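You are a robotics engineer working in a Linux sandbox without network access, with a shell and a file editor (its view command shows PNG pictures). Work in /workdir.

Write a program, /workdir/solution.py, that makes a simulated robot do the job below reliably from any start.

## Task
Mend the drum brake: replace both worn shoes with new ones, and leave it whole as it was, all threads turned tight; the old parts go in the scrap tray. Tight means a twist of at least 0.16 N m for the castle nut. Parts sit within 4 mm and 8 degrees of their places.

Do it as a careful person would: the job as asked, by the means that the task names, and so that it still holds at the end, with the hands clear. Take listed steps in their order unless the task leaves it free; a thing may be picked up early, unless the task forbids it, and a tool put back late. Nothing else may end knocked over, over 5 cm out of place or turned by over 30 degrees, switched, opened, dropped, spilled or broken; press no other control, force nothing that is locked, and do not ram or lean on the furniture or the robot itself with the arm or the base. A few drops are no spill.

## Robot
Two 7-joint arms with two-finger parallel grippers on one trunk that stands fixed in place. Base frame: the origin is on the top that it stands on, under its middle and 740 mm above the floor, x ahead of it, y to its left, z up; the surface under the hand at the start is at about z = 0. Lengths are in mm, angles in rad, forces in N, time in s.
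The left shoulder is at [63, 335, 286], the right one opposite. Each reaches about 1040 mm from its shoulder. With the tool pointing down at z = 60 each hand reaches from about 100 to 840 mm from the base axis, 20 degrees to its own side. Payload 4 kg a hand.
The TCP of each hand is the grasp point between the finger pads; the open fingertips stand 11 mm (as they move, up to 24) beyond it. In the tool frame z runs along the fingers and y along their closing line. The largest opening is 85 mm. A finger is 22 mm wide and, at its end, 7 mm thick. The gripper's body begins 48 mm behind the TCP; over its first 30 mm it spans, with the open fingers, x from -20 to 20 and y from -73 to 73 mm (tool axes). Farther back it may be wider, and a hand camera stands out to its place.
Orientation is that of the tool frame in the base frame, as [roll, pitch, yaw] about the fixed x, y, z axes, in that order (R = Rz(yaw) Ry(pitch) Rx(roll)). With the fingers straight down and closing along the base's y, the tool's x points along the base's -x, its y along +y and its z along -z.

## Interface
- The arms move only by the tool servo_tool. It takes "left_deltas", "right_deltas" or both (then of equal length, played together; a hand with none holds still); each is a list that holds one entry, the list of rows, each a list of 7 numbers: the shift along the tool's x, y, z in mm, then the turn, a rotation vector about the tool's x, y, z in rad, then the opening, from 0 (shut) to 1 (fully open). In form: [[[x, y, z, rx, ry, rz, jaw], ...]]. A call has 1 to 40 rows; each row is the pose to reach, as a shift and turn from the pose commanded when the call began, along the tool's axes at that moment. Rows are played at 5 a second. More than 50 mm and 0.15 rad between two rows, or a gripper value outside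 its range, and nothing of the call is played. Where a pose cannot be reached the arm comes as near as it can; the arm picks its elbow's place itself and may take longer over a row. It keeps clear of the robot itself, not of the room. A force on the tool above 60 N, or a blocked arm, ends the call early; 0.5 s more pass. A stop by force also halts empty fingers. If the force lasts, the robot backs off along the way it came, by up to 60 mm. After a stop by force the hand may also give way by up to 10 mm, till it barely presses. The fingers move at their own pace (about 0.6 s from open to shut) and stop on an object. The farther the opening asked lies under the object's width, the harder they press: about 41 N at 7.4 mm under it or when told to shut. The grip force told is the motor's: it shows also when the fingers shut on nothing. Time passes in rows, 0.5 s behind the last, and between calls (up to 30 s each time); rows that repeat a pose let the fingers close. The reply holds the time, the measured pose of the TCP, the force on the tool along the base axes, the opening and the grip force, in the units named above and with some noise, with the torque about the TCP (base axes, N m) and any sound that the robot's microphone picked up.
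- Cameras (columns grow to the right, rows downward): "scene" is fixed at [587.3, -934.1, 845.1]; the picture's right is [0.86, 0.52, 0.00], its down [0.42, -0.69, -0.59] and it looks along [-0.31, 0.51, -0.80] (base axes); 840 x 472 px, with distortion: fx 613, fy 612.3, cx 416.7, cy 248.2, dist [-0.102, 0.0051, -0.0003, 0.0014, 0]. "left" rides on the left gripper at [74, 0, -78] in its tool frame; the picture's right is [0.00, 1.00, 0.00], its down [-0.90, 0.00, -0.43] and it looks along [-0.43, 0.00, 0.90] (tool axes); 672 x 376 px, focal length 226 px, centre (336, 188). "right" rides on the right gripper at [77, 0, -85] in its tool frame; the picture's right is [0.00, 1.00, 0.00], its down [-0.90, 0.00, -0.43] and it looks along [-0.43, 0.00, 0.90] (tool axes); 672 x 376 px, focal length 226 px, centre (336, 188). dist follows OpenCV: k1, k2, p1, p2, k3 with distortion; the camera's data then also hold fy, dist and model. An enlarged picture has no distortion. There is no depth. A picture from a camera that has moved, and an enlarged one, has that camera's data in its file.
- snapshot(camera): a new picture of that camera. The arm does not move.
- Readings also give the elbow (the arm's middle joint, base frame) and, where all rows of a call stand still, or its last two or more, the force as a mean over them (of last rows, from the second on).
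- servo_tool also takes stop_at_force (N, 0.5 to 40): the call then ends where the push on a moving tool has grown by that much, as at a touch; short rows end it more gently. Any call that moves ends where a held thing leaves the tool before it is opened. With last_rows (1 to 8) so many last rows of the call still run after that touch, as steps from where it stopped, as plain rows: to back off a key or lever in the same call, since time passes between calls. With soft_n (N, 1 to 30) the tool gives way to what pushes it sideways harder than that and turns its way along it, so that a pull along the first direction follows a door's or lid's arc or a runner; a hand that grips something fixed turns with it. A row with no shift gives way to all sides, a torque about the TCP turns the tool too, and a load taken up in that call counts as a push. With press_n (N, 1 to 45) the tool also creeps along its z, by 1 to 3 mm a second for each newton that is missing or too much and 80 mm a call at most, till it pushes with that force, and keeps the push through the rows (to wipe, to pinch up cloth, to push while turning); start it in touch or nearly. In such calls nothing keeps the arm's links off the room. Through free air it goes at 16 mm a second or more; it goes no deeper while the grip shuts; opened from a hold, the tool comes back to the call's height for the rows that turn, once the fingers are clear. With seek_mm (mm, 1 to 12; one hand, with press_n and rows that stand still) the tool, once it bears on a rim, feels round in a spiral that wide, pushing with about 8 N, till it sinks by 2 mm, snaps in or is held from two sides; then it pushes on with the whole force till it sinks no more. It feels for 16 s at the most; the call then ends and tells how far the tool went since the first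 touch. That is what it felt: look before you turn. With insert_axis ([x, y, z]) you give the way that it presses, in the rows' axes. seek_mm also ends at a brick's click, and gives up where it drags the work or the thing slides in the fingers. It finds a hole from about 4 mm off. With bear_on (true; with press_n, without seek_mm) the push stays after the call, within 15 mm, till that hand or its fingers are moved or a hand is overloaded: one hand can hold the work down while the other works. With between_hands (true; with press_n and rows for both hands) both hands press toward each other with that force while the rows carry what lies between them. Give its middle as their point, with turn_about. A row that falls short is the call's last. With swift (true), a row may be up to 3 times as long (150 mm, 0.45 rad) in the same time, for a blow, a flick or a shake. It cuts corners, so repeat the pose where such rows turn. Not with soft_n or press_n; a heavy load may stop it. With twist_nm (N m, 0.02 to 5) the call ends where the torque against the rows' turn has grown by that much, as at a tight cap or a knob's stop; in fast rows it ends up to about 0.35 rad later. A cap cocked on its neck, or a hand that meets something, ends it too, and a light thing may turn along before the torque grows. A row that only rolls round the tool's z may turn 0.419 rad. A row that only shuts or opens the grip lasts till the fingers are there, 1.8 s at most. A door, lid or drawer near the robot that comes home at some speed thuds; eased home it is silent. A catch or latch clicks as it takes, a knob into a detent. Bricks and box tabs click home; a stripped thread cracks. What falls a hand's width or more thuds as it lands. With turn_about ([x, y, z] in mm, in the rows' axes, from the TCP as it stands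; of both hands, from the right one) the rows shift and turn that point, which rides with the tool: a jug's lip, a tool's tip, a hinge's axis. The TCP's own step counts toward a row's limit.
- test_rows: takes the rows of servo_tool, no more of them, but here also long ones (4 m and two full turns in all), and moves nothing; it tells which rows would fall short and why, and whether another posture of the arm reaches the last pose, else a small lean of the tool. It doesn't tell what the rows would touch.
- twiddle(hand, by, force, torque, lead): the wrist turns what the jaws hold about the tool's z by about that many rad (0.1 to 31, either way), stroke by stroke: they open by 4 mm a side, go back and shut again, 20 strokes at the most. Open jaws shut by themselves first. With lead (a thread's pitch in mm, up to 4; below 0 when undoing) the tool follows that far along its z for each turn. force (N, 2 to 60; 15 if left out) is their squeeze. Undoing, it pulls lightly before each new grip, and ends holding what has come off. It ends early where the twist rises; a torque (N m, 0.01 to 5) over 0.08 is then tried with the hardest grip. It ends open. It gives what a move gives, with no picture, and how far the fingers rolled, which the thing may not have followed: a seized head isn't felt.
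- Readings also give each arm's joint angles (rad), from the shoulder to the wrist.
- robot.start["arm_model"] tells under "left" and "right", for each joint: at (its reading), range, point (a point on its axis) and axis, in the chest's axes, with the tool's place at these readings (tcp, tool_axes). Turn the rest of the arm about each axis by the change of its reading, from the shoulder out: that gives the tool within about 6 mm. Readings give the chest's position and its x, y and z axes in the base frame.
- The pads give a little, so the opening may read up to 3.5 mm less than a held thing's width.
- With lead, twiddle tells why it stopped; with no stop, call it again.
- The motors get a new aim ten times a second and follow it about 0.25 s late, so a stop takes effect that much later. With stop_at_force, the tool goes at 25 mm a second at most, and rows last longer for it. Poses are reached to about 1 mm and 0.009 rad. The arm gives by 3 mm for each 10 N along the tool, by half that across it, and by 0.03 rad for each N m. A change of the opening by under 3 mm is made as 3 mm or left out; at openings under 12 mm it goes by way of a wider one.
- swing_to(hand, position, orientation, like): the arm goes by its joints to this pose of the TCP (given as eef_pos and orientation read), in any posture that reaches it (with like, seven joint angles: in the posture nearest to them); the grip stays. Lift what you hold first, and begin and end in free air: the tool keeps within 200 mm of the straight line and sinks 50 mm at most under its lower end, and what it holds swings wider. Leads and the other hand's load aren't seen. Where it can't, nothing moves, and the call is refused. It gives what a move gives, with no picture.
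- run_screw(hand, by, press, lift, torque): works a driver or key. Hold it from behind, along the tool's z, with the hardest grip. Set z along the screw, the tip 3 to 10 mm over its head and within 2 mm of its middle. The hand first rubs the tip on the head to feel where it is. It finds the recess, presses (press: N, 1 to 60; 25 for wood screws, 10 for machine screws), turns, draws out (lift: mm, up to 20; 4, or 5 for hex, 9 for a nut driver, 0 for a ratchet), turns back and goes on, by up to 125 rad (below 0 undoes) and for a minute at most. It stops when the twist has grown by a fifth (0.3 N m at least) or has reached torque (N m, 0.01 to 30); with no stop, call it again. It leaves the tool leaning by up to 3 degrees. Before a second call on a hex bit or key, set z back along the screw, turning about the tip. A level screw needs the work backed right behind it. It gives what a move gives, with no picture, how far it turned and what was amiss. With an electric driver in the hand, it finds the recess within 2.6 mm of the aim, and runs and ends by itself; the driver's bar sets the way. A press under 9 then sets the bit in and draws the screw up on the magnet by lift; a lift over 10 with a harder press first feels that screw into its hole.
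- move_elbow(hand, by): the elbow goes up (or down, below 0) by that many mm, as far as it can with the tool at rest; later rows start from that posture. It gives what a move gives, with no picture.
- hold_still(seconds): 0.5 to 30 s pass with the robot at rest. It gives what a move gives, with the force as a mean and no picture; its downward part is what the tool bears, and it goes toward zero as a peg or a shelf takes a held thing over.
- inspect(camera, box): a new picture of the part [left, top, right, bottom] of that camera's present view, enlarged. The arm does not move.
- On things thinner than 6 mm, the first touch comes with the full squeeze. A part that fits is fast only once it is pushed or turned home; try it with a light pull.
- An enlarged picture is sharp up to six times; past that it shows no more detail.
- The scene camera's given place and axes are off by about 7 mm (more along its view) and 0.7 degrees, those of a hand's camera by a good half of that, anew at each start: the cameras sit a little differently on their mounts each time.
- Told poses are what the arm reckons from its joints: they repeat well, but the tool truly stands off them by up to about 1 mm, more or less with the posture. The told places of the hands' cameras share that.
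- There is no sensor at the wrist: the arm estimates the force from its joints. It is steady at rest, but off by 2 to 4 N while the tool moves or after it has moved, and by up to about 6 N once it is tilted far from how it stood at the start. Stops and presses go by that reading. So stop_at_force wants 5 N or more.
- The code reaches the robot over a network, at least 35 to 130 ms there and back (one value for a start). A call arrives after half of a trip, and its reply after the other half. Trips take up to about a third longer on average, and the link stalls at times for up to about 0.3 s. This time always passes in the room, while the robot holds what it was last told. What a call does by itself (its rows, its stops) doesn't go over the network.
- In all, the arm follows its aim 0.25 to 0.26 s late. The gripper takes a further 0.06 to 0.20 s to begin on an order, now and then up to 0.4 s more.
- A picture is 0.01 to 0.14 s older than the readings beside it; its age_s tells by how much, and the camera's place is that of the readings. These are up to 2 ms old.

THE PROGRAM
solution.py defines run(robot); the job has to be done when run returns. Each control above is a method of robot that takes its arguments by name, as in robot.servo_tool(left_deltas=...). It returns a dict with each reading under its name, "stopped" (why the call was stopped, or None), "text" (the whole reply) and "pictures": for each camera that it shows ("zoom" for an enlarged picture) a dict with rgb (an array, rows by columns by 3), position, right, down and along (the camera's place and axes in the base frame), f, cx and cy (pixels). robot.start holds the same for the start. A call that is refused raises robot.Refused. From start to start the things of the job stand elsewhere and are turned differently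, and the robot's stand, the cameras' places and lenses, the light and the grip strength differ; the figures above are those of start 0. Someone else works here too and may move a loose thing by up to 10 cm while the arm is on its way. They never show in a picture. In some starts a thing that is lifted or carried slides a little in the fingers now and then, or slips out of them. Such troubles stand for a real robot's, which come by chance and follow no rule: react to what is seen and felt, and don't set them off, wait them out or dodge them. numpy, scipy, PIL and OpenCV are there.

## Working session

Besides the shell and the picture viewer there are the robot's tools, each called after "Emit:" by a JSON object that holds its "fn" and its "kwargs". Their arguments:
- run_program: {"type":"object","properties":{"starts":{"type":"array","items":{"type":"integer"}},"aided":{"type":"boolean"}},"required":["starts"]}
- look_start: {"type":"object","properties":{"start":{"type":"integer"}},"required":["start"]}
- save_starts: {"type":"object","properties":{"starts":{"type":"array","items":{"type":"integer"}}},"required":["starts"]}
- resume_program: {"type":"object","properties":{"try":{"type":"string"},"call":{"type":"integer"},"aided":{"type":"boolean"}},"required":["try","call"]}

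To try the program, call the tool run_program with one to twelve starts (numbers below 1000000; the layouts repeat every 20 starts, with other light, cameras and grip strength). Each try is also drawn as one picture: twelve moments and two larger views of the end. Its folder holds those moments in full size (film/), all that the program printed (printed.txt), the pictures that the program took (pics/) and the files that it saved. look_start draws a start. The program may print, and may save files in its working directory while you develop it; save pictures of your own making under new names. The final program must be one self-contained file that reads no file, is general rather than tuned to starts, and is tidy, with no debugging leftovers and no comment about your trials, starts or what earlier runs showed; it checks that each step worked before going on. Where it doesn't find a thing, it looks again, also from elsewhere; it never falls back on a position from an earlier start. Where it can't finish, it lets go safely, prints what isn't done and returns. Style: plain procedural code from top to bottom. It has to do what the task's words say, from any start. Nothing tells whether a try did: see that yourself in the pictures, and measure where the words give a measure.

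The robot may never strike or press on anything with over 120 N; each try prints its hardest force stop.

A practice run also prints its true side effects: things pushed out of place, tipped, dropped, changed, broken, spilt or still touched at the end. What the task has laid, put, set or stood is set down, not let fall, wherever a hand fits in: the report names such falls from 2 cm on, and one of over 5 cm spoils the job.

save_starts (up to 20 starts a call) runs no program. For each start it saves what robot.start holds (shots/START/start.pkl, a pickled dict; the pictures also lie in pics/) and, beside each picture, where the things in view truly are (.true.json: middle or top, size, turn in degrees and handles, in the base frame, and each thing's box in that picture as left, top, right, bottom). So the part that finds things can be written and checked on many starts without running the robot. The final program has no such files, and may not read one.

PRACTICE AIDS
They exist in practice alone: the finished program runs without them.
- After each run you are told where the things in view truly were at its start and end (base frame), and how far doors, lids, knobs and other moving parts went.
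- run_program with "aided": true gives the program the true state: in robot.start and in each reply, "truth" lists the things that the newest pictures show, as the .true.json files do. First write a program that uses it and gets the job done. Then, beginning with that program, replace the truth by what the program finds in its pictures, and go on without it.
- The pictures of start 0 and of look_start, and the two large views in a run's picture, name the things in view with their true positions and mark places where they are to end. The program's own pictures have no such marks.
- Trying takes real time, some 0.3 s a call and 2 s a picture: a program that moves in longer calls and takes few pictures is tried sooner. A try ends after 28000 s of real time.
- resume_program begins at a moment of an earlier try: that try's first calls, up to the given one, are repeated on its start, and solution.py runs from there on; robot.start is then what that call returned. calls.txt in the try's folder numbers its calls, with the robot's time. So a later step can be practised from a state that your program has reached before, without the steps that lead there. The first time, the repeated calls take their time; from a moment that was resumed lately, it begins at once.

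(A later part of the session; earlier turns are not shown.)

```bash
cd /workdir && cat src/50_survey.py src/55_find.py
```

```text
# ---------------------------------------------------------------- the first look round

CLOSED_BRAKE = PLATE + [dict(s, z=(s['z'][0] + STACK['drum'], s['z'][1] + STACK['drum'])) for s in DRUM[:3]]


def turns(period, step, z=0.0):
    return [pose((0, 0, z), yaw) for yaw in np.arange(0, period, step)]


def calibrate(views, T):
    """Find how the hand camera sits on its mount, and the brake with its drum, washer and nut. Gives the fit's quality."""
    seen = [fit([view], CLOSED_BRAKE, T, T, (14, 14, 12, 0, 0, 3))[0] for view in views]
    A = np.vstack([np.hstack([-view['told'][:3, :3], np.eye(3, 2)]) for view in views])
    misses, weights = np.concatenate([U[:3, 3] - T[:3, 3] for U in seen]), np.ones(len(A))
    for _ in range(6):
        x = np.linalg.lstsq(A * weights[:, None], misses * weights, rcond=None)[0]
        weights = 1 / np.hypot(1.5, misses - A @ x)
    STATE['hand mount'] = STATE['hand mount'] @ pose(x[:3])
    WORLD['brake'] = shifted(T, (*x[3:], 0)) @ pose(yaw=np.median([yaw_of(np.linalg.inv(T) @ U) for U in seen]))
    for name, z in STACK.items():
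        WORLD[name] = WORLD['brake'] @ pose((0, 0, z))
    names = ['brake', *STACK]
    for widths in ((2, 1.3, 0.8, 0.5), (0.6, 0.4, 0.25, 0.25)):
        for name, period in (('drum', 72), ('nut', 60)):
            WORLD[name] = best_of(fit(views, shape(name), WORLD[name] @ U, WORLD[name], (0, 0, 0, 0, 0, 8), others(name))
                                  for U in turns(period, 12))[0]
        mount, brake = STATE['hand mount'], WORLD['brake']
        lines = [dict(trace(view, shape(name), WORLD[name], others(name)), pose=np.linalg.inv(brake) @ WORLD[name])
                 for view in views for name in names]

        def place(x):
            STATE['hand mount'] = mount @ nudge(x[:6])
            return [project(line['view'], carry(brake @ pose(x[6:9], x[9]) @ line['pose'], line['points'])) for line in lines]

        x, share = settle(lines, place, np.zeros(10), np.array([3, 3, 3, 0.6, 0.6, 0.6, 3, 3, 0.03, 2]), widths)
        place(x)
        for name in names:
            WORLD[name] = brake @ pose(x[6:9], x[9]) @ np.linalg.inv(brake) @ WORLD[name]
    return share


def find_leaflet(views):
    """Find the leaflet that stands facing the brake, by its face being brighter just inside its rim than just outside."""
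    rim = [((x, 0), (0, 18)) for x in range(-180, 181, 40)] + [((210 * k, y), (-18 * k, 0)) for k in (1, -1) for y in range(30, 200, 30)]
    pairs = carry(pose((0, -96.5, 0), roll=60), [[[*np.add(at, k * np.array(step)), 0] for k in (1, -1)] for at, step in rim])
    places, matches = lattice((350, 170, 0), (14, 14, 1)) + (0, 330, 0), []
    for yaw in range(0, 360, 5):
        turned, contrast = pose(WORLD['brake'][:3, 3], yaw), 0
        for view in views:
            pixels = project(view, carry(turned, places[:, None, None] + pairs))
            shade = sample(shades(view)[..., 2], pixels)[..., 0]
            contrast = contrast + (unhidden(view, pixels).all(-1) * (shade[..., 0] - shade[..., 1]).clip(-0.4, 0.4)).sum(1)
        matches.append((contrast.max(), turned @ pose(places[contrast.argmax()])))
    T, quality = best_of(refine(views, 'leaflet', T, (20, 20, 0, 0, 0, 5)) for _, T in sorted(matches, key=lambda match: -match[0])[:20])
    if quality > GOOD_FIT:
        WORLD['leaflet'] = T


def map_bench(views):
    """Bare bench is where the wood's grain in two pictures agrees and its tone is even. Beyond it anything may stand."""
    points, grains, tones = ground_grid(WORLD['brake'][:3, 3], 520, MAP_GRID), [], []
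    for view in views:
        pixels = project(view, points)
        image, seen = sample(shades(view), pixels).mean(-1), unhidden(view, pixels)
        grain = blur(image, 0.6) - blur(image, 2)
        grains.append((seen * grain / np.sqrt(blur(grain * grain, 2) + 1e-5), seen))
        tones.append(cv2.medianBlur(image, 5))
    agree = np.zeros_like(tones)
    for (i, (a, sees_a)), (k, (b, sees_b)) in itertools.combinations(enumerate(grains), 2):
        alike = blur(a * b, 7) > 0.4 * np.sqrt(blur(a * a, 7) * blur(b * b, 7) + 1e-3)
        agree[[i, k]] = np.maximum(agree[[i, k]], alike & sees_a & sees_b)
    uneven = [np.abs(tone - blur(tone * wood, 20) / (blur(wood, 20) + 1e-6)) for tone, wood in zip(tones, agree)]
    patches = label(((uneven * agree).sum(0) < 0.17 * agree.sum(0)) | (gaps(points + 3 * UP, 30) < 28))[0]
    bench = patches == patches[len(points) // 2, len(points) // 2]
    STATE.update(map=points, inland=distance_transform_edt(np.pad(bench, 1))[1:-1, 1:-1] * MAP_GRID,
                 heights=np.minimum(2.5 * MAP_GRID * distance_transform_edt(~bench), 290))


def find_brake(robot):
    """Look at the brake from all round, from high up and from close by. Gives the wide pictures."""
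    first = [make_view(robot.start['pictures']['scene']), make_view(robot.start['pictures']['right'], STATE['tool'], 85)]
    set_jaw(robot, 0)
    for bearing in (0, -40, 40, -80):
        score, T = best_of((spot([view], CLOSED_BRAKE, turns(90, 5), SHOULDER + (250, 0, 0), 450, 3)[0] for view in first), 0)
        if score > 0.31:
            centre, wide, near = T[:3, 3], [], []
            straighten(robot, centre)
            for twist in (-135, -45, 45, 135):
                go(robot, upright(centre + HIGH * UP, twist) @ pose((100, 0, 0)))
                wide.append(look(robot))
            score, T = spot(wide, CLOSED_BRAKE, turns(90, 3), centre, 50, 2)[0]
        if score > 0.28:
            centre = T[:3, 3]
            go(robot, upright(centre + HIGH * UP, 135))
            for twist, side in ((135, 35), (45, -35), (-45, 35), (-135, -35)):
                go(robot, upright(centre + 180 * UP, twist) @ pose((-10, side, 0)))
                near.append(look(robot, centre + 70 * UP, 85))
            if calibrate(near + wide, T) > 0.5:
                return wide
            STATE['hand mount'] = np.eye(4)
        straighten(robot, SHOULDER + 350 * unit(bearing))
        go(robot, STATE['aim'] @ pose(yaw=90))
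        first = [look(robot), make_view(robot.snapshot(camera='scene')['pictures']['scene'])]
    raise Stuck('the brake was not found')


def find_standing(views, name, centre, reach):
    """Find the tray or a shoe that stands upright on the bench within reach of centre. Tells whether it is there."""
    matches = spot(views, shape(name), turns(PERIOD[kind(name)], 5), centre, reach, 2.5, skip=name)
    T, score = fit_matches(views, name, matches, (5, 5, 0, 0, 0, 10), 6)[0]
    if score > (0.95 if name == 'tray' else 0.85):
        WORLD[name] = T
    return WORLD.get(name) is T


def survey(robot):
    """Find the brake, the scrap tray, the two new shoes and the bare bench."""
    WORLD['arm'] = pose(SHOULDER * [1, 1, 0])
    tuck_in_left_arm(robot)
    views = find_brake(robot)
    find_leaflet(views)
    centre = WORLD['brake'][:3, 3]
    for bearing in (45, 135, 225, 315):
        if all([name in WORLD or find_standing(views, name, centre, 430) for name in ('tray', *NEW_SHOES)]):
            STATE['first views'], STATE['first world'] = views[:4], dict(WORLD)
            map_bench(views)
            past_shoes = centre + 1.5 * sum(WORLD[name][:3, 3] - centre for name in NEW_SHOES)
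            return map_bench(views + look_round(robot, past_shoes + 260 * UP, 60, None, 0))
        rise_to(robot, HIGH)
        for twist in (-90, 90):
            go(robot, upright(centre + 130 * unit(bearing) + HIGH * UP, twist))
            views.append(look(robot))
    raise Stuck('the scrap tray or a new shoe was not found')


def inner_parts(brake):
    """Where the worn shoes and the springs belong on a brake."""
    return {f'{which} {name}': brake @ pose(yaw=yaw) @ pose(place) for which, yaw in (('first', 0), ('second', 180))
            for name, place in (('worn shoe', (0, 0, 45)), ('spring', (0, 30.2, 66)))}


def look_inside(robot):
    """Find which way round the shoes and springs lie in the open brake."""
    brake, views = WORLD['brake'], []
    for twist in (-45, 45, 135, -135):
        visit(robot, upright(brake[:3, 3] + 165 * UP, twist) @ pose((-25, 0, 0)))
        views.append(look(robot, brake[:3, 3] + 60 * UP, 70))
        trials = []
        for turned in (brake, brake @ pose(yaw=90)):
            WORLD.update(inner_parts(turned), brake=turned)
            fits = {name: fit(views, shape(name), T, T, (3, 3, 0, 0, 0, 3), others(name)) for name, T in inner_parts(turned).items()}
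            good = {name: T for name, (T, quality) in fits.items() if quality > GOOD_FIT}
            trials.append(({'brake': turned, **inner_parts(turned), **good}, np.mean([q for _, q in fits.values()])))
        found, quality = best_of(trials)
        WORLD.update(found)
        if quality > GOOD_FIT:
            return
    raise Stuck('the shoes and springs were not found in the brake')


# ---------------------------------------------------------------- finding a part again

GREATEST_TILT = dict(nut=180, washer=90, drum=60, spring=90, shoe=180)
PERIOD = dict(nut=60, washer=5, drum=72, spring=180, shoe=360, tray=180)
HUNT_REACH = 110.0


def glance(robot, name):
    """Look whether a part lies as and about where it is thought to, and if so correct its pose."""
    view = look(robot, carry(WORLD[name], SKINS[kind(name)]), 8)
    T, quality = refine([view], name, WORLD[name], (5, 5, 0, 0, 0, 6))
    tilted, if_tilted = refine([view], name, T, (3, 3, 4, 8, 8, 3))
    if quality > GOOD_FIT and (quality > if_tilted - 0.2 or apart(name, T, tilted) < 2.5):
        WORLD[name] = T
    return WORLD[name] is T


def look_round(robot, point, side, points, margin):
    """Four pictures of the points, taken with the hand over a point but stepped aside in turn."""
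    for hub, least, most in ((WORLD['brake'][:3, 3], 0, 280), (SHOULDER, 205, 580)):
        spoke = (point - hub) * [1, 1, 0]
        length = max(np.linalg.norm(spoke), 1)
        point = point + spoke * (np.clip(length, least, most) / length - 1)
    views = []
    for twist in sorted((-135, -45, 45, 135), reverse=bool(STATE['wrist roll'] > 0)):
        visit(robot, upright(point, twist) @ pose((-30, side, 0)))
        views.append(look(robot, points, margin))
    return views


def resting_turns(part):
    """The ways that a kind of part comes to rest on level ground. A shoe may lie on its pins, or rock on its lining."""
    ways = [np.eye(4)] + [pose(pitch=168), *(pose(pitch=90.3) @ pose(yaw=rock) for rock in (6, -2))] * (part == 'shoe')
    return [turn @ way for way in ways for turn in turns(PERIOD[part], 5)]


@functools.cache
def all_turns(part):
    """Every way that a kind of part may be turned, in steps."""
    return resting_turns(part) + [
        pose(yaw=yaw, pitch=tilt) @ pose(yaw=spin) for tilt in range(15, GREATEST_TILT[part] + 1, 15)
        for yaw in np.linspace(0, 360, max(1, round(24 * unit(tilt)[1])), endpoint=False)
        for spin in range(0, PERIOD[part], 15 if tilt < 180 else 5)]


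def dark_places(views, centre, top):
    """Where the nut may lie: just over some surface, and darker than its surroundings in every picture."""
    points = np.stack([ground_grid(centre, HUNT_REACH + 20, 2.5, z) for z in np.arange(7, top + 14, 3)], 2)
    darkness = []
    for view in views:
        pixels = project(view, points)
        shade = blur(sample(shades(view).mean(-1), pixels)[..., 0], 0.8)
        body, ring = (np.sort([np.roll(shade, np.rint(radius * unit(a)[:2]).astype(int), (0, 1)) for a in range(0, 360, 30)], 0)
                      for radius in (3.4, 7.6))
        darkness.append(np.where(unhidden(view, pixels), ring[2:7].mean(0) - body[4:10].mean(0), 0.1).clip(-0.1, 0.4))
    gap = np.minimum(gaps(points, 20, 'nut'), points[..., 2])
    borne = (np.abs(gap - 10) < 5) & (np.gradient(gap, 3, axis=2) > 0.7)
    return peaks(points[8:-8, 8:-8], (np.sort(darkness, 0)[:3].mean(0) * borne)[8:-8, 8:-8], 25)


def peaks(points, scores, spacing):
    """The three points with the best scores that lie some way apart."""
    points, scores, best = np.reshape(points, (-1, 3)).astype(float), np.ravel(scores).astype(float), []
    while len(best) < 3 and scores.max() > 0:
        best.append(points[scores.argmax()])
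        scores[np.linalg.norm(points - best[-1], axis=1) < spacing] = 0
    return best


def likely_places(views, name, centre, top):
    """Where the middle of a part may be, round centre and on things up to the height top."""
    if name == 'nut':
        return dark_places(views, centre, top)
    masks = [unexplained(view, [] if name in SPRINGS else others(name)) for view in views]
    fits, part = [], kind(name)
    for ways, rise, coarsest, if_explained, count in ((resting_turns(part), 0, 2, 0, 4), (all_turns(part), top + 3, 3, 0.3, 3)):
        weighted = [dict(view, weights=mask.clip(if_explained)) for view, mask in zip(views, masks)]
        poses = [standing(name, turn, np.zeros(3)) for turn in ways]
        matches = spot(weighted, shape(name), poses, centre, HUNT_REACH, np.clip(girth(name) / 20, 1.8, coarsest), rise, name)
        fits += fit_matches(views, name, matches, (3, 3, 3, 9, 9, 9), count)
    return peaks([carry(T, middle(name)) for T, _ in fits], [score - 0.6 for _, score in fits], 12)


def identify(views, name, place):
    """How a part lies whose middle is about at a place, and the quality of that fit."""
    poses = [shifted(turn, (place[2] - 8) * UP - carry(turn, middle(name))) for turn in all_turns(kind(name))]
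    matches = spot(views, shape(name), poses, place, 9, np.clip(girth(name) / 30, 0.9, 2), 16, name)
    T, quality = fit_matches(views, name, matches, (2, 2, 2, 9, 9, 9), 2, 0)[0]
    level, if_level = refine(views, name, grounded(name, levelled(T)), (2, 2, 0, 0, 0, 3))
    return grounded(name, level if tilt_of(T) < 20 and if_level > quality - 0.08 else T), quality


def examine(robot, name, place):
    """Look closely from four sides whether a part lies at a place, in whatever way, and if so note its pose."""
    size, thought = girth(name), WORLD[name]
    WORLD[name] = shifted(thought, place - carry(thought, middle(name)))
    T, quality = identify(look_round(robot, place + (65 + size) * UP, 40, place, size + 14), name, place)
    alike = [T @ pose(yaw=spin) for spin in range(0, 360, 72 if name == 'drum' else 360)]
    WORLD[name] = min(alike, key=lambda U: abs(wrap(yaw_of(U) - yaw_of(thought)))) if quality > GOOD_FIT else thought
    return quality > GOOD_FIT


def hunt(robot, name, centre):
    """Look for a part round a place, however it lies and on whatever. Tells whether it is there."""
    centre, size = centre * [1, 1, 0], girth(name)
    known = np.vstack([carry(T, SKINS[kind(other)]) for other, T in WORLD.items() if other not in (name, 'arm', 'leaflet')])
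    ground = np.vstack([[centre + (HUNT_REACH + size) * unit(a) for a in range(0, 360, 30)],
                        known[np.linalg.norm((known - centre)[:, :2], axis=1) < HUNT_REACH + size]])
    views = look_round(robot, centre + (150 + size) * UP, 70, ground, 12)
    return any(examine(robot, name, place) for place in likely_places(views, name, centre, ground[:, 2].max()))


def changed_places(robot, name):
    """The places on the bench that differ most from the first pictures, apart from where known things are or were."""
    points, total, count = STATE['map'] + 5 * UP, 0, 0
    things = [*STATE['first world'].items(), *(item for item in WORLD.items() if item[0] != name)]
    for before in STATE['first views']:
        visit(robot, before['tool'])
        now = look(robot)
        covered = cover(now, [carry(T, SKINS[kind(thing)]) for thing, T in things])
        pixels = project(now, points)
        seen = unhidden(now, pixels) & (sample(cv2.dilate(covered, np.ones((5, 5))), pixels)[..., 0] == 0)
        change = (sample(shades(now), pixels) - sample(shades(before), project(before, points))) * seen[..., None]
        total = total + seen * np.sqrt(blur(np.linalg.norm(blur(change, 1.5) - blur(change, 10), axis=-1), 3))
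        count = count + seen
    return peaks(points, total / (count + 0.5) * (STATE['heights'] < 100) * (np.linalg.norm((points - SHOULDER)[..., :2], axis=-1) > 130), 100)


def search(robot, name):
    """Find a part that does not lie as it was thought to: just there, there about, where the bench has changed, or on the larger things."""
    last, STATE['jaw'] = carry(WORLD[name], middle(name)), 0.0
    if (rests(name, WORLD[name]) and examine(robot, name, last)) or hunt(robot, name, last):
        return
    if name == 'nut' and examine(robot, name, carry(WORLD['brake'], 122 * UP)):
        return
    places = changed_places(robot, name) + [WORLD[other][:3, 3] for other in ('brake', 'drum', 'tray') if other in WORLD]
    if not any(hunt(robot, name, place) for place in places):
        raise Stuck(f'the {name} was not found')


def search_tray(robot):
    """Find the tray again from higher up. What lay in it has moved along."""
    before = WORLD['tray']
    inside = {name: WORLD.pop(name) for name in WORN_SHOES if name in WORLD and in_tray(WORLD[name])}
    if not any(find_standing(look_round(robot, before[:3, 3] + height * UP, 60, None, 0), 'tray', before[:3, 3], 200) for height in (200, HIGH)):
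        raise Stuck('the scrap tray was not found')
    after = min((WORLD['tray'] @ pose(yaw=turn) for turn in (0, 180)), key=lambda T: apart('tray', T, before))
    WORLD.update({name: after @ np.linalg.inv(before) @ T for name, T in inside.items()})


def find(robot, name):
    """Look at a part from above. If it is not there, search for it and for what lay where it is now."""
    point = carry(WORLD[name], middle(name))
    visit(robot, upright(point + (75 + girth(name) / 2) * UP, np.clip(posture(STATE['aim'])[1], -135, 135)) @ pose((-30, 0, 0)))
    if not glance(robot, name):
        search(robot, name)
        for other in lighter(name):
            if gap_between(name, other) < -2:
                hunt(robot, other, carry(WORLD[other], middle(other)))
```

```bash
cd /workdir && cat dev/trace.py dev/drop.py dev/ed.py dev/st.py dev/l11.py mk.sh dev/brief.sh; ls runs | tail -15
```

```text
# ---- debugging wrappers (development only)
import pickle, time, copy
np.set_printoptions(suppress=True, linewidth=220)
S = {'n': 0, 'calls': 0, 'truth': []}
def say(T):
    return 'None' if T is None else '%s y%.1f t%.1f' % (T[:3, 3].round(1), yaw_of(T), tilt_of(T))
def tr(name):
    T = WORLD[name] if name in WORLD else held_pose(); c = carry(T, middle(name))
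    L = [t for t in S['truth'] if kind(name) in t['name'] and 'centre' in t and 'plate' not in t['name']]
    if not L: return ''
    t = min(L, key=lambda t: np.linalg.norm(c - t['centre']))
    return ' TRUE d%s y%s t%s' % ((c - t['centre']).round(1), t['yaw'], t.get('tilt'))
def log(*a): print('%3d %4.0f' % (S['calls'], S.get('clock', 0)), *a, flush=True)
def wrapfn(name, after):
    f = globals()[name]
    def g(*a, **k):
        S['q'] = [] if name in ('glance', 'check_grip', 'look_inside') else S.get('q', []); t0 = time.process_time()
        r = f(*a, **k); S['dt'] = time.process_time() - t0; after(r, *a, **k); return r
    globals()[name] = g
def qs(): return 'q ' + ' '.join('%.2f' % q for q in S['q'][-4:]) + ' v%d' % S['n']
wrapfn('fit', lambda r, *a, **k: S['q'].append(r[1]))
def _look(v, *a, **k):
    S['n'] += 1
    pickle.dump(dict(v, world=dict(WORLD), mount=STATE['hand mount'], held=STATE.get('held'), grip=STATE.get('grip'), truth=S['truth']), open('v%03d.pkl' % S['n'], 'wb'))
wrapfn('look', _look)
wrapfn('glance', lambda r, robot, name: log('  glance', name, bool(r), say(WORLD[name]), qs(), tr(name)))
def _cg(r, robot):
    D = np.linalg.inv(S['G0'] @ pose((0, 0, 20))) @ STATE['grip'] @ pose((0, 0, 20))
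    log('  grip', D[:3, 3].round(1), Rotation.from_matrix(D[:3, :3]).as_rotvec(degrees=True).round(1), qs(), 'w', STATE['width'], tr(STATE['held']))
wrapfn('check_grip', _cg)
def _take(r, robot, name, grip): S['G0'] = STATE.get('grip'); log('  take', name, r, 'w', STATE['width'], 'z %.0f' % STATE['tool'][2, 3])
wrapfn('take', _take)
wrapfn('bring', lambda r, *a: log('  bring %.1f' % r, 'F', STATE['force']))
def _plan(r, name, goals, choice):
    if name not in WORLD: return log('replan', r and say(r[1]))
    if r is None: return log('plan', name, 'NONE', len(goals), '%.0fs' % S['dt'])
    g, goal = r; A, B = WORLD[name] @ g['pose'], goal @ g['held']
    log('plan', name, 'to', say(goal), 'G', g['pose'][:3, 3].round(0), g['pose'][:3, 2].round(2), 'mk' * g['makeshift'], 'post', np.round(posture(A)), np.round(posture(B)), 'tight %.1f %.1f' % (tightness(A, g, (name, None)), tightness(B, g, (name, name))), '%.0fs' % S['dt'])
wrapfn('plan', _plan)
wrapfn('calibrate', lambda r, *a: log('calibrate %.2f' % r, say(WORLD['brake']), STATE['hand mount'][:3, 3].round(1)))
wrapfn('survey', lambda r, *a: log('survey', *[n + ' ' + say(WORLD[n]) for n in WORLD if 'new' in n or n == 'tray']))
wrapfn('look_inside', lambda r, *a: log('inside', qs(), *[(np.linalg.inv(T) @ WORLD[n])[:2, 3].round(1).tolist() + [round(yaw_of(np.linalg.inv(T) @ WORLD[n]), 1)] for n, T in inner_parts(WORLD['brake']).items()]))
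wrapfn('fit_matches', lambda r, views, name, *a: log('    fits', *['%s %.2f |' % (say(T), q) for T, q in r[:3]]) if 'map' in STATE else None)
wrapfn('likely_places', lambda r, *a: log('    places', np.round(r).tolist(), '%.0fs' % S['dt']))
wrapfn('identify', lambda r, views, name, place: log('    identify', say(r[0]), 'q %.2f' % r[1], 'v%d' % (S['n'] - 3), '%.0fs' % S['dt']))
wrapfn('hunt', lambda r, robot, name, c: log('  HUNT', name, c.round(0), r, say(WORLD[name]), qs()[-22:], '%.0fs' % S['dt'], tr(name)))
wrapfn('changed_places', lambda r, *a: log('  changed', np.round(r)[:, :2].tolist()))
_move = move
def move(robot, name, *a, **k):
    pickle.dump((dict(WORLD), {k: v.astype(np.float32) if k in ('inland', 'heights') else v for k, v in STATE.items() if k not in ('map', 'first views')}), open('s%03d.pkl' % S['calls'], 'wb'))
    return _move(robot, name, *a, **k)
def hook(robot):
    for name in ('servo_tool', 'twiddle', 'inspect', 'snapshot', 'hold_still', 'move_elbow', 'swing_to', 'test_rows'):
        def wrapcall(f, name):
            def g(*a, **k):
                r = f(*a, **k); S['calls'] += 1; S['clock'] = r.get('clock', S.get('clock', 0))
                if r.get('pictures'): S['truth'] = r.get('truth', [])
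                extra = [l for l in r['text'].split('\n') if not l.startswith(('left_', 'right_', 'clock', 'chest', 'right joints', 'left joints', 'stopped', 'truth', 'stops so far'))] if not r.get('pictures') else []
                if name == 'twiddle': log('    twiddle', k['by'], r['right_eef_pos'], 'w', r['right_width'], 'M', r['right_moment'], r['stopped'], extra)
                elif extra or (r['stopped'] and 'force on the tool changed' not in r['stopped']): log('    !', (r['stopped'] or '')[:90], str(extra)[:200], r.get('right_eef_pos'))
                if 'right_elbow' in r and (r['right_elbow'][2] < 520 or abs(wrap(STATE['wrist roll'] - posture(STATE['tool'])[1])) > 80) and S['calls'] > S.get('warned', 0) + 8:
                    S['warned'] = S['calls']; log('    elbow', r['right_elbow'], np.degrees(r['right_joint angles']).round(0))
                return r
            return g
        setattr(robot, name, wrapcall(getattr(robot, name), name))
_run = run
def run(robot):
    hook(robot); _run(robot)
import builtins
_LOG = open('log.txt', 'w')
def log(*a): builtins.print('%3d %4.0f' % (S['calls'], S.get('clock', 0)), *a, file=_LOG, flush=True)
wrapfn('in_the_way', lambda r, name: log('  in the way of', name, r))
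wrapfn('drag', lambda r, robot, name, touch, shift: log('  DRAG', name, shift.round(0), say(WORLD[name]), STATE['force']))
wrapfn('examine', lambda r, robot, name, place: log('  examine', name, r, tr(name)))
_mend = mend
def mend(robot):
    import traceback
    try: _mend(robot)
    except Exception: log('TROUBLE', traceback.format_exc()); raise


# ---- drop harness (development only): opens the jaws in mid-carry, and repairs wrong hunts from the truth
import random
D = {'p': 0.7, 'seed': 1, 'done': set(), 'plan': None, 'path': 0.0, 'for': None}
_play = play
def play(robot, path, **options):
    name = STATE['held']
    if not name or STATE['jaw'] > 0:
        D['for'] = None
        return _play(robot, path, **options)
    if 'rng' not in D: D['rng'] = random.Random(int(abs(WORLD['brake'][0, 3]) * 1e4) + D.get('seed', 0))
    rng, centre = D['rng'], WORLD['brake'][:3, 3]
    if D['for'] != name:
        inside = np.linalg.norm((carry(held_pose(), middle(name)) - centre)[:2]) < 70 and held_pose()[2, 3] > 40
        key = (name, STATE['steps done'] >= 3)
        D.update({'for': name, 'path': 0.0, 'plan': None})
        if key not in D['done'] and inside != key[1]:
            D['done'].add(key)
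            if rng.random() < D['p']: D['plan'] = ('after', rng.uniform(30, 170)) if inside else ('within', rng.uniform(10, 170))
    if D['plan']:
        last = STATE['aim']
        for k, T in enumerate(path):
            D['path'] += np.linalg.norm(T[:3, 3] - last[:3, 3]); last = T
            if D['path'] > D['plan'][1] if D['plan'][0] == 'after' else np.linalg.norm((T[:3, 3] - centre)[:2]) < D['plan'][1] and D['path'] > 50:
                first = max(0, k - 8)
                if first and (stopped := _play(robot, path[:first], **options)): return stopped
                rows, width = [], STATE['width']
                for j, U in enumerate(path[first:k + 3] + [path[:k + 3][-1]] * 2):
                    step = np.linalg.inv(STATE['aim']) @ U
                    rows.append([*step[:3, 3].tolist(), *Rotation.from_matrix(step[:3, :3]).as_rotvec().tolist(), (width + 9) / 85 if first + j >= k else 0.0])
                note(robot.servo_tool(right_deltas=[rows])); STATE['aim'] = STATE['tool']
                log('  DROP', name, D['plan'], say(held_pose()), 'rel', (carry(held_pose(), middle(name)) - centre).round(0)); D['plan'] = None
                _play(robot, [STATE['aim']])
                return 'the held thing left the tool'
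    return _play(robot, path, **options)

def true_thing(robot, name):
    key = {'shoe': 'worn' if 'worn' in name else 'new'}.get(kind(name), kind(name))
    L = [t for t in S['truth'] + robot.snapshot(camera='scene').get('truth', []) if key in t['name'] and kind(name) in t['name'] and 'centre' in t and 'plate' not in t['name']]
    twins = [carry(T, middle(o)) for o, T in WORLD.items() if o != name and o.split()[1:] == name.split()[1:] and kind(o) == kind(name)]
    return max(L, key=lambda t: min([np.linalg.norm(c - t['centre']) for c in twins] + [99]), default=None)

_hunt, _look_round = hunt, look_round
def look_round(robot, *a):
    return _look_round(robot, *a)
wrapfn('look', lambda *a, **k: D.setdefault('truths', []).extend(S['truth']))
def hunt(robot, name, centre):
    D['truths'] = []; first = S['n'] + 1; world = dict(WORLD)
    r = _hunt(robot, name, centre); S['truth'] = D['truths']; t = true_thing(robot, name) if name != 'tray' else None
    pickle.dump(dict(name=name, centre=centre, first=first, last=S['n'], truth=t, world=world, result=r and WORLD[name]), open('h%03d.pkl' % first, 'wb'))
    if not t:
        log('  ** no truth for', name); return r
    tilt = tilt_of(WORLD[name]); off = np.linalg.norm(carry(WORLD[name], middle(name)) - t['centre'])
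    inside = np.abs((t['centre'] - centre)[:2]).max() < 105
    good = r and off < 5 and min(abs(tilt - t['tilt']), abs(180 - tilt - t['tilt']) if kind(name) in ('washer', 'spring') else 99) < 12
    log('  ** hunt', name, 'v%d' % first, 'OK' if good else 'WRONG' if r else 'MISSED' if inside else 'outside', t['centre'], t['yaw'], t['tilt'])
    if good or (not r and not inside) or (r and off < 5): return r
    c, size = np.array(t['centre']), girth(name); WORLD[name] = world[name]
    WORLD[name], q = identify(_look_round(robot, c + (65 + size) * UP, 40, c, size + 14), name, c)
    log('  ** repaired', say(WORLD[name]), 'q %.2f' % q, tr(name))
    return True
def sub(f, a, b):
    f='/workdir/src/'+f; s=open(f).read(); assert s.count(a)==1, (f, a[:60], s.count(a)); open(f,'w').write(s.replace(a,b))
def swap(f, start, end, b):
    f='/workdir/src/'+f; s=open(f).read(); i=s.index(start); j=s.index(end,i+1) if end else len(s); open(f,'w').write(s[:i]+b+s[j:])
# helpers: load a saved state
from sv import *
def say(T): return '%s y%.0f t%.0f' % (T[:3, 3].round(1), yaw_of(T), tilt_of(T))
def saved(run, call=None):
    files=sorted(glob.glob('/workdir/runs/%s*/s[0-9]*.pkl'%run), key=lambda f:int(f.split('/')[-1][1:-4]))
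    f=[f for f in files if call is None or int(f.split('/')[-1][1:-4])<=call][-1]
    W,St=pickle.load(open(f,'rb')); WORLD.clear(); WORLD.update(W); STATE.update(St)
    STATE['map']=ground_grid(St['first world']['brake'][:3,3],len(St['inland'])-1,MAP_GRID); STATE.setdefault('kept place',None)
def culprits(T, opening, skip=None, lim=1.5):
    H=hand_skin(opening); pts=carry(T,H); out=[]
    for n in WORLD:
        if n==skip: continue
        d=distance(shape(n),carry(np.linalg.inv(WORLD[n]),pts))
        if d.min()<lim: out.append((n,round(d.min(),1),H[d.argmin()].round(0).tolist()))
    return out
from st import *
g=hunt.__globals__; run=sys.argv[1]
DENSE=skin([disc((0, 0), 42, -340, -98), block((-46, 0), 24, 36, -123, -84), block((66, 0), 60, 36, -125, -80), block((55, 0), 46, 92, -172, -133), block((0, 0), 40, 86, -100, -80)], 4.0)
def play(robot,path,**k): P.extend(path)
g['play']=play; out=[]
for k in range(8,57):
    a=load(run,k); b=load(run,k+1); P=[]
    STATE.update(held=b['held'],grip=b['grip'],width=b['opening'],jaw=0 if b['held'] else b['opening'])
    A=a['tool']
    if b['held'] and not a['held']: A=a['world'][b['held']]@b['grip']; A=raised(A,headroom(A))
    if a['held'] and not b['held']: A=b['world'][a['held']]@a['grip']@STAND_BACK
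    STATE.update({'aim':A,'tool':A,'wrist roll':posture(A)[1]}); travel(None,b['tool'])
    pts=np.vstack([hand_skin(round(b['opening'])),DENSE]+([carry(np.linalg.inv(b['grip']),SKINS[kind(b['held'])])] if b['held'] else []))
    D=np.array([distance(LEAFLET,carry(np.linalg.inv(WORLD['leaflet'])@T,pts)) for T in P]); i,j=np.unravel_index(D.argmin(),D.shape)
    if D.min()<30: print('v%d'%(k+1),b['held'],D.min().round(1),'hand pt',pts[j].round(),'leaf pt',carry(np.linalg.inv(WORLD['leaflet'])@P[i],pts[j]).round(),i,len(P))
cat src/*.py dev/trace.py > solution.py
# sh dev/brief.sh RUN : the unusual lines of each log
for d in /workdir/runs/$1*; do echo "== $(basename $d): $(cut -c1-70 $d/printed.txt | head -1)"; grep -v "glance.*True\|  grip \|plan .* to \|take .* True\|twiddle\|bring -\?[0-3]\.\|fits\|out of reach\|identify\|calibrate\|survey\|inside\|elbow\|places\|examine.*True\|NONE" $d/log.txt | sed 's/ \+/ /g; s/stopped in row [0-9]* (right hand): //; s/; the commanded pose.*\[\]//' | cut -c1-${2:-120} | head -${3:-40}; done
033_start219
034_start219
035_start219
036_start225
036_start226
036_start227
036_start228
036_start229
036_start230
036_start231
036_start232
036_start233
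036_start234
036_start235
036_start239
```

```bash
cd /workdir && sed -i 's/^g=hunt.__globals__; run=sys.argv\[1\]$/g=hunt.__globals__; run=sys.argv[1]; saved(run)/' dev/l11.py && cat dev/sv.py | head -40 && ls runs/036_start239 | tr '\n' ' ' && time python3 dev/l11.py 036_start239; cut -c1-170 runs/036_start239/log.txt | tail -42
```

```text
from lib import *
def load(run, k):
    v=pickle.load(open(glob.glob('/workdir/runs/%s*/v%03d.pkl'%(run,k))[0],'rb')); WORLD.clear(); WORLD.update(v['world']); STATE['hand mount']=v['mount']; return v
if __name__=='__main__':
    ims=[]
    for k in map(int,sys.argv[3:]):
        v=load(sys.argv[1],k)
        items=[(shape(v['held']),v['tool']@np.linalg.inv(v['grip']))] if v['held'] else []
        im=draw(v,items); cv2.putText(im,'v%d'%k,(4,16),0,0.6,(0,255,255),2); ims.append(im)
    mont(ims,'tmp/a.png',int(sys.argv[2]))
calls.txt film film.png log.txt pics printed.txt s033.pkl s055.pkl s071.pkl s092.pkl s109.pkl s127.pkl s147.pkl s166.pkl s183.pkl s202.pkl s220.pkl s246.pkl s265.pkl s281.pkl s301.pkl solution.py v001.pkl v002.pkl v003.pkl v004.pkl v005.pkl v006.pkl v007.pkl v008.pkl v009.pkl v010.pkl v011.pkl v012.pkl v013.pkl v014.pkl v015.pkl v016.pkl v017.pkl v018.pkl v019.pkl v020.pkl v021.pkl v022.pkl v023.pkl v024.pkl v025.pkl v026.pkl v027.pkl v028.pkl v029.pkl v030.pkl v031.pkl v032.pkl v033.pkl v034.pkl v035.pkl v036.pkl v037.pkl v038.pkl v039.pkl v040.pkl v041.pkl v042.pkl v043.pkl v044.pkl v045.pkl v046.pkl v047.pkl v048.pkl v049.pkl v050.pkl v051.pkl v052.pkl v053.pkl v054.pkl v055.pkl v056.pkl v057.pkl v058.pkl v059.pkl v060.pkl v061.pkl v062.pkl v20 drum 13.2 hand pt [-20. -64.  60.] leaf pt [220.  29. 237.] 33 53
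v22 None 12.6 hand pt [  8. -44.  12.] leaf pt [169. -23. 154.] 10 28
v27 second spring 13.2 hand pt [  1. -20.  17.] leaf pt [215. -81.  51.] 25 34
v28 None 25.8 hand pt [-14. -68. -70.] leaf pt [217. -35. 158.] 5 10
v29 None 27.5 hand pt [  8. -24.  17.] leaf pt [214. -80.  83.] 3 24
v30 first worn shoe 12.5 hand pt [ 96.   0. -80.] leaf pt [-212.    2.  196.] 15 26
v31 first worn shoe 26.5 hand pt [  78.   46. -133.] leaf pt [-233.   -6.  186.] 3 7
v32 None 20.4 hand pt [  78.   46. -133.] leaf pt [-230.   12.  199.] 0 10
v34 second worn shoe 12.3 hand pt [ 96.   8. -80.] leaf pt [-210.   19.  227.] 26 39
v37 None 13.1 hand pt [ 96. -18. -80.] leaf pt [-110.   -2.  191.] 10 32
v48 second spring 13.0 hand pt [ 14. -68. -69.] leaf pt [187. -37. 129.] 12 33
v54 None 12.6 hand pt [  8. -44.  12.] leaf pt [203.  -7. 181.] 16 26
v55 drum 13.5 hand pt [-10. -67.  60.] leaf pt [217.  30. 244.] 19 53
202  703 plan first spring to [ 276. -417.   66.] y135.3 t9.0 G [-14.   0.  23.] [ 0.31  0.   -0.95]  post [639. -11.] [340.  -6.] tight 3.5 4.3 3s
205  714   glance first spring True [ 425.7 -713.6    5.8] y119.9 t0.0 q 0.91 0.91 0.91 0.90 v44 
206  716     elbow [303.0, -601.1, 496.0] [-47.  60.   5.  52.  -7.  86.  -8.]
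210  727   take first spring True w 11.5 z 68
213  735   grip [ 0.3  0.3 -0.2] [0.  0.  0.1] q 0.14 0.63 0.68 0.69 v45 w 11.5 
216  743   bring 0.5 F [2.8 0.6 7.7]
220  750   glance first spring True [ 276.7 -417.8   66. ] y135.0 t0.0 q 0.85 0.85 0.83 0.83 v46 
220  750 plan second spring to [ 318.7 -374.3   66. ] y-44.7 t9.0 G [16. -0. 23.] [-0.31  0.   -0.95]  post [676.  -6.] [395. -33.] tight 3.5 3.1 2s
222  759     elbow [390.1, -492.0, 489.0] [-25.  61.  -6.  45.   3.  92.  -8.]
223  759   glance second spring True [ 582.2 -542.9    5.8] y-29.9 t0.0 q 0.90 0.90 0.90 0.91 v47 
228  772   take second spring True w 11.5 z 68
231  780   grip [ 0.5  0.3 -0.1] [ 0.1 -0.   0.2] q 0.32 0.76 0.75 0.72 v48 w 11.5 
234  788   bring 0.6 F [ 2.6 -0.2  7.5]
238  795   glance second spring True [ 319.7 -374.4   66. ] y-44.5 t0.0 q 0.83 0.83 0.90 0.90 v49 
240  798   glance first spring True [ 276.9 -417.8   66. ] y135.0 t0.0 q 0.84 0.85 0.88 0.87 v50 
242  801   glance second spring True [ 319.8 -374.6   66. ] y-44.4 t0.0 q 0.79 0.78 0.85 0.87 v51 
244  804   glance first new shoe True [ 297.9 -395.9   45. ] y135.3 t0.0 q 0.89 0.89 0.90 0.90 v52 
246  808   glance second new shoe True [ 297.4 -395.5   45. ] y-44.9 t0.0 q 0.94 0.94 0.95 0.94 v53 
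246  808 plan drum to [ 297.4 -395.7   47. ] y99.1 t0.0 G [-0. -0. 61.] [ 0.  0. -1.]  post [686.   2.] [279.  10.] tight 0.1 0.0 0s
249  816   glance drum True [ 714.2 -519.8   -0.1] y90.0 t0.0 q 0.83 0.84 0.88 0.88 v54 
250  818     elbow [410.9, -457.1, 481.1] [-19.  63. -10.  37.   9.  81.  -2.]
254  829   take drum True w 39.6 z 100
258  842   grip [0.5 0.1 1. ] [-0.3 -0.1  0.4] q 0.55 0.60 0.76 v55 w 39.6 
261  850   bring 0.2 F [ 2.7  0.5 -3.3]
265  856   glance drum True [ 296.9 -396.1   47. ] y99.2 t0.0 q 0.88 0.88 0.88 0.89 v56 
265  856 plan washer to [ 297.4 -395.7  101. ] y45.0 t0.0 G [ 0. -0. 25.] [-0.  0. -1.]  post [396. -13.] [288.   0.] tight 4.1 4.1 2s
267  863   glance washer True [ 329.2 -616.     0.1] y0.0 t0.0 q 0.88 0.87 0.87 0.86 v57 
272  876   take washer True w 29.5 z 64
275  883   grip [ 0.7  0.2 -1.1] [-0.   0.8 -0. ] q 0.86 0.86 0.97 v58 w 29.5 
277  888   bring -0.6 F [-0.8  0.6  4.3]
281  894   glance washer True [ 297.8 -395.7  101. ] y45.0 t0.0 q 0.89 0.90 0.83 0.83 v59 
281  894 plan nut to [ 297.4 -395.7  118. ] y75.1 t0.0 G [-0. -0. 26.] [ 0.  0. -1.]  post [295. -12.] [298.   1.] tight 2.8 0.4 0s
283  899   glance nut True [ 257.2 -544.2    0.4] y30.2 t0.0 q 0.89 0.89 0.90 0.89 v60 
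288  912   take nut True w 23.9 z 66
291  918   grip [ 0.2 -0.  -0. ] [ 0. -0.  0.] q 0.81 0.83 0.83 v61 w 23.9 
293  922   bring -1.8 F [ 0.  -0.1  4.7]
294  985     twiddle 31 [297.2, -395.7, 139.2] w 36.0 M [-0.11, 0.52, 0.16] None ['fingers rolled: 15.359', 'strokes: 6']
295 1050     twiddle 31 [297.4, -395.4, 135.5] w 36.0 M [0.19, 0.48, 0.09] None ['fingers rolled: 14.312', 'strokes: 6']
295 1050     elbow [352.0, -88.1, 468.9] [  42.   63.  116.  137.  -53.   87. -176.]
296 1102     twiddle 31 [297.4, -395.9, 132.7] w 36.4 M [0.28, 0.45, 0.07] the twist at the wrist rose to the torque asked for ['fingers rolled: 7.854', 'strokes: 5']
299 1108     !  ['right hand out of reach, approached as far as the arm can: row 1'] [298.0, -396.4, 192.5]
301 1110   glance nut True [ 297.3 -395.5  107. ] y-47.4 t0.0 q 0.96 0.96 0.94 0.95 v62 
real	0m6.523s
user	0m6.656s
sys	0m0.044s
```

```bash
cd /workdir && sed "s/width=b\['opening'\],jaw/width=b['opening'] if b['held'] or a['held'] else a['opening'],jaw/" dev/l11.py > dev/l12.py && python3 dev/l12.py 036_start239 | tail -4; grep -h "elbow" runs/036_*/log.txt | grep -v "^ *[0-9]* *[0-9]* *elbow \[[0-9.]*, -[3-7]" | cut -c1-110 | head -30
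```

```text
v37 None 13.1 hand pt [ 96. -18. -80.] leaf pt [-110.   -2.  191.] 10 32
v48 second spring 13.0 hand pt [ 14. -68. -69.] leaf pt [187. -37. 129.] 12 33
v54 None -2.4 hand pt [  8. -44.  12.] leaf pt [203.  -7. 151.] 16 26
v55 drum 13.5 hand pt [-10. -67.  60.] leaf pt [217.  30. 244.] 19 53
369 1282     elbow [344.0, -81.0, 472.2] [  43.   63.  116.  138.  -53.   85. -175.]
287  964     elbow [343.2, -90.1, 485.0] [  43.   61.  115.  137.  -53.   85. -175.]
325 1107     elbow [343.9, -84.1, 475.2] [  43.   63.  117.  137.  -53.   86. -175.]
116  516     elbow [427.9, -297.9, 486.9] [  6.  61.  33.  59. -25.  81.  23.]
288 1019     elbow [346.1, -85.0, 474.2] [  43.   63.  117.  138.  -54.   85. -175.]
316 1042     elbow [346.0, -85.1, 474.9] [  43.   63.  117.  137.  -53.   86. -175.]
292 1018     elbow [349.1, -89.7, 475.9] [  42.   62.  116.  137.  -53.   86. -175.]
295 1050     elbow [352.0, -88.1, 468.9] [  42.   63.  116.  137.  -53.   87. -176.]
```

```bash
cd /workdir && cut -c1-190 runs/036_start225/log.txt | tail -42
```

```text
282  960   bring 0.9 F [-0.4 -1.2  0.8]
286  966   glance second spring True [ 319.2 -375.7   66. ] y135.0 t0.0 q 0.85 0.86 0.86 0.86 v69 
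288  969   glance first spring True [ 275.1 -417.6   66. ] y134.5 t0.0 q 0.84 0.84 0.84 0.85 v70 
290  972   glance second spring True [ 319.1 -375.7   66. ] y135.0 t0.0 q 0.84 0.84 0.86 0.87 v71 
292  975   glance first new shoe True [ 296.9 -396.5   45. ] y134.6 t0.0 q 0.89 0.89 0.91 0.89 v72 
294  979   glance second new shoe True [ 297.1 -396.2   45. ] y-45.2 t0.0 q 0.96 0.95 0.95 0.95 v73 
294  979 plan drum to [ 297.2 -395.8   47. ] y98.9 t0.0 G [-0. -0. 61.] [ 0.  0. -1.]  post [547.  -4.] [279.  -6.] tight 0.1 0.0 0s
297  985   glance drum True [ 545.8 -568.    -0.1] y90.0 t0.0 q 0.92 0.93 0.92 0.92 v74 
302  998   take drum True w 39.7 z 101
305 1006   grip [0.3 0.  1. ] [-0.  -0.  -0.4] q 0.57 0.78 0.77 v75 w 39.7 
308 1014   bring 0.5 F [-0.3 -1.2 -1.3]
312 1020   glance drum True [ 297.1 -395.8   47. ] y98.8 t0.0 q 0.94 0.94 0.93 0.93 v76 
312 1020 plan washer to [ 297.2 -395.8  101. ] y44.9 t0.0 G [ 0. -0. 25.] [-0.  0. -1.]  post [399. -13.] [288.   0.] tight 4.1 4.1 2s
314 1026   glance washer True [ 438.  -447.7    0.1] y30.0 t0.0 q 0.87 0.88 0.77 0.76 v77 
319 1038   take washer True w 29.6 z 65
320 1041     ! stopped in row 10 (right hand): the held thing left the tool; the commanded pose is now th [] [379.4, -426.2, 117.4]
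320 1041   bring inf F [ 0.2 -0.9  0.4]
322 1044   glance washer False [ 379.5 -426.2   92.7] y36.4 t0.1 q 0.22 0.22 0.23 0.25 v78 
331 1063     fits [ 403.7 -433.9   -0.6] y0.0 t2.6 1.73 |
331 1063     fits [ 403.9 -433.6   -0.7] y-119.7 t2.1 1.73 | [ 404.4 -433.8   -0.7] y-180.0 t3.4 1.69 | [ 403.7 -433.9   -0.6] y0.0 t2.6 1.53 |
331 1063     places [[404.0, -434.0, 2.0], [436.0, -346.0, 13.0], [446.0, -357.0, 14.0]] 8s
339 1088     fits [ 403.9 -433.9   -1. ] y-59.8 t2.5 0.72 | [ 403.9 -433.9   -0.9] y-120.0 t2.6 0.72 | [ 403.8 -434.1   -1. ] y60.8 t2.7 0.72 |
339 1088     identify [ 403.9 -433.9    0.8] y-59.8 t2.5 q 0.72 v83 6s
339 1088   examine washer True 
339 1088   HUNT washer [ 379. -426.   96.] True [ 403.9 -433.9    0.8] y-59.8 t2.5 .13 0.14 0.48 0.49 v86 15s 
339 1088 plan washer to [ 297.2 -395.8  101. ] y44.9 t0.0 G [ 0. -0. 25.] [-0.  0. -1.]  post [363. -41.] [288.  60.] tight 4.7 4.1 0s
341 1100   glance washer True [ 403.8 -434.3    0.8] y-59.8 t2.5 q 0.57 0.57 0.77 0.76 v87 
346 1113   take washer True w 30.0 z 65
349 1119   grip [ 1. -0. -2.] [ 1.8 -0.9  0. ] q 0.73 0.78 0.93 v88 w 30.0 
351 1123   bring -0.9 F [-1.9 -1.1  3.1]
355 1129   glance washer True [ 297.5 -395.7  101. ] y44.9 t0.0 q 0.91 0.92 0.84 0.83 v89 
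355 1129 plan nut to [ 297.2 -395.8  118. ] y74.9 t0.0 G [-0. -0. 26.] [ 0.  0. -1.]  post [335.  -7.] [297.   0.] tight 2.8 0.4 0s
357 1134   glance nut True [ 389.5 -291.8    0.4] y89.9 t0.0 q 0.85 0.85 0.85 0.85 v90 
362 1147   take nut True w 23.9 z 65
365 1153   grip [ 0.3 -0.   0. ] [ 0.   0.  -0.3] q 0.82 0.82 0.83 v91 w 23.9 
367 1156   bring -1.3 F [-3.4 -0.3  5.4]
368 1219     twiddle 31 [297.3, -396.1, 138.8] w 35.9 M [0.02, -0.01, 0.06] None ['fingers rolled: 15.359', 'strokes: 6']
369 1282     twiddle 31 [296.8, -395.9, 134.4] w 35.9 M [0.09, -0.18, 0.04] None ['fingers rolled: 14.312', 'strokes: 6']
369 1282     elbow [344.0, -81.0, 472.2] [  43.   63.  116.  138.  -53.   85. -175.]
370 1335     twiddle 31 [296.8, -396.2, 132.4] w 36.3 M [-0.07, -0.1, 0.11] the twist at the wrist rose to the torque asked for ['fingers rolled: 7.854', 'strokes: 5']
373 1340     !  ['right hand out of reach, approached as far as the arm can: row 1'] [296.9, -395.2, 192.6]
375 1342   glance nut True [ 296.8 -396.1  107. ] y-55.3 t0.0 q 0.96 0.96 0.96 0.95 v92 
```

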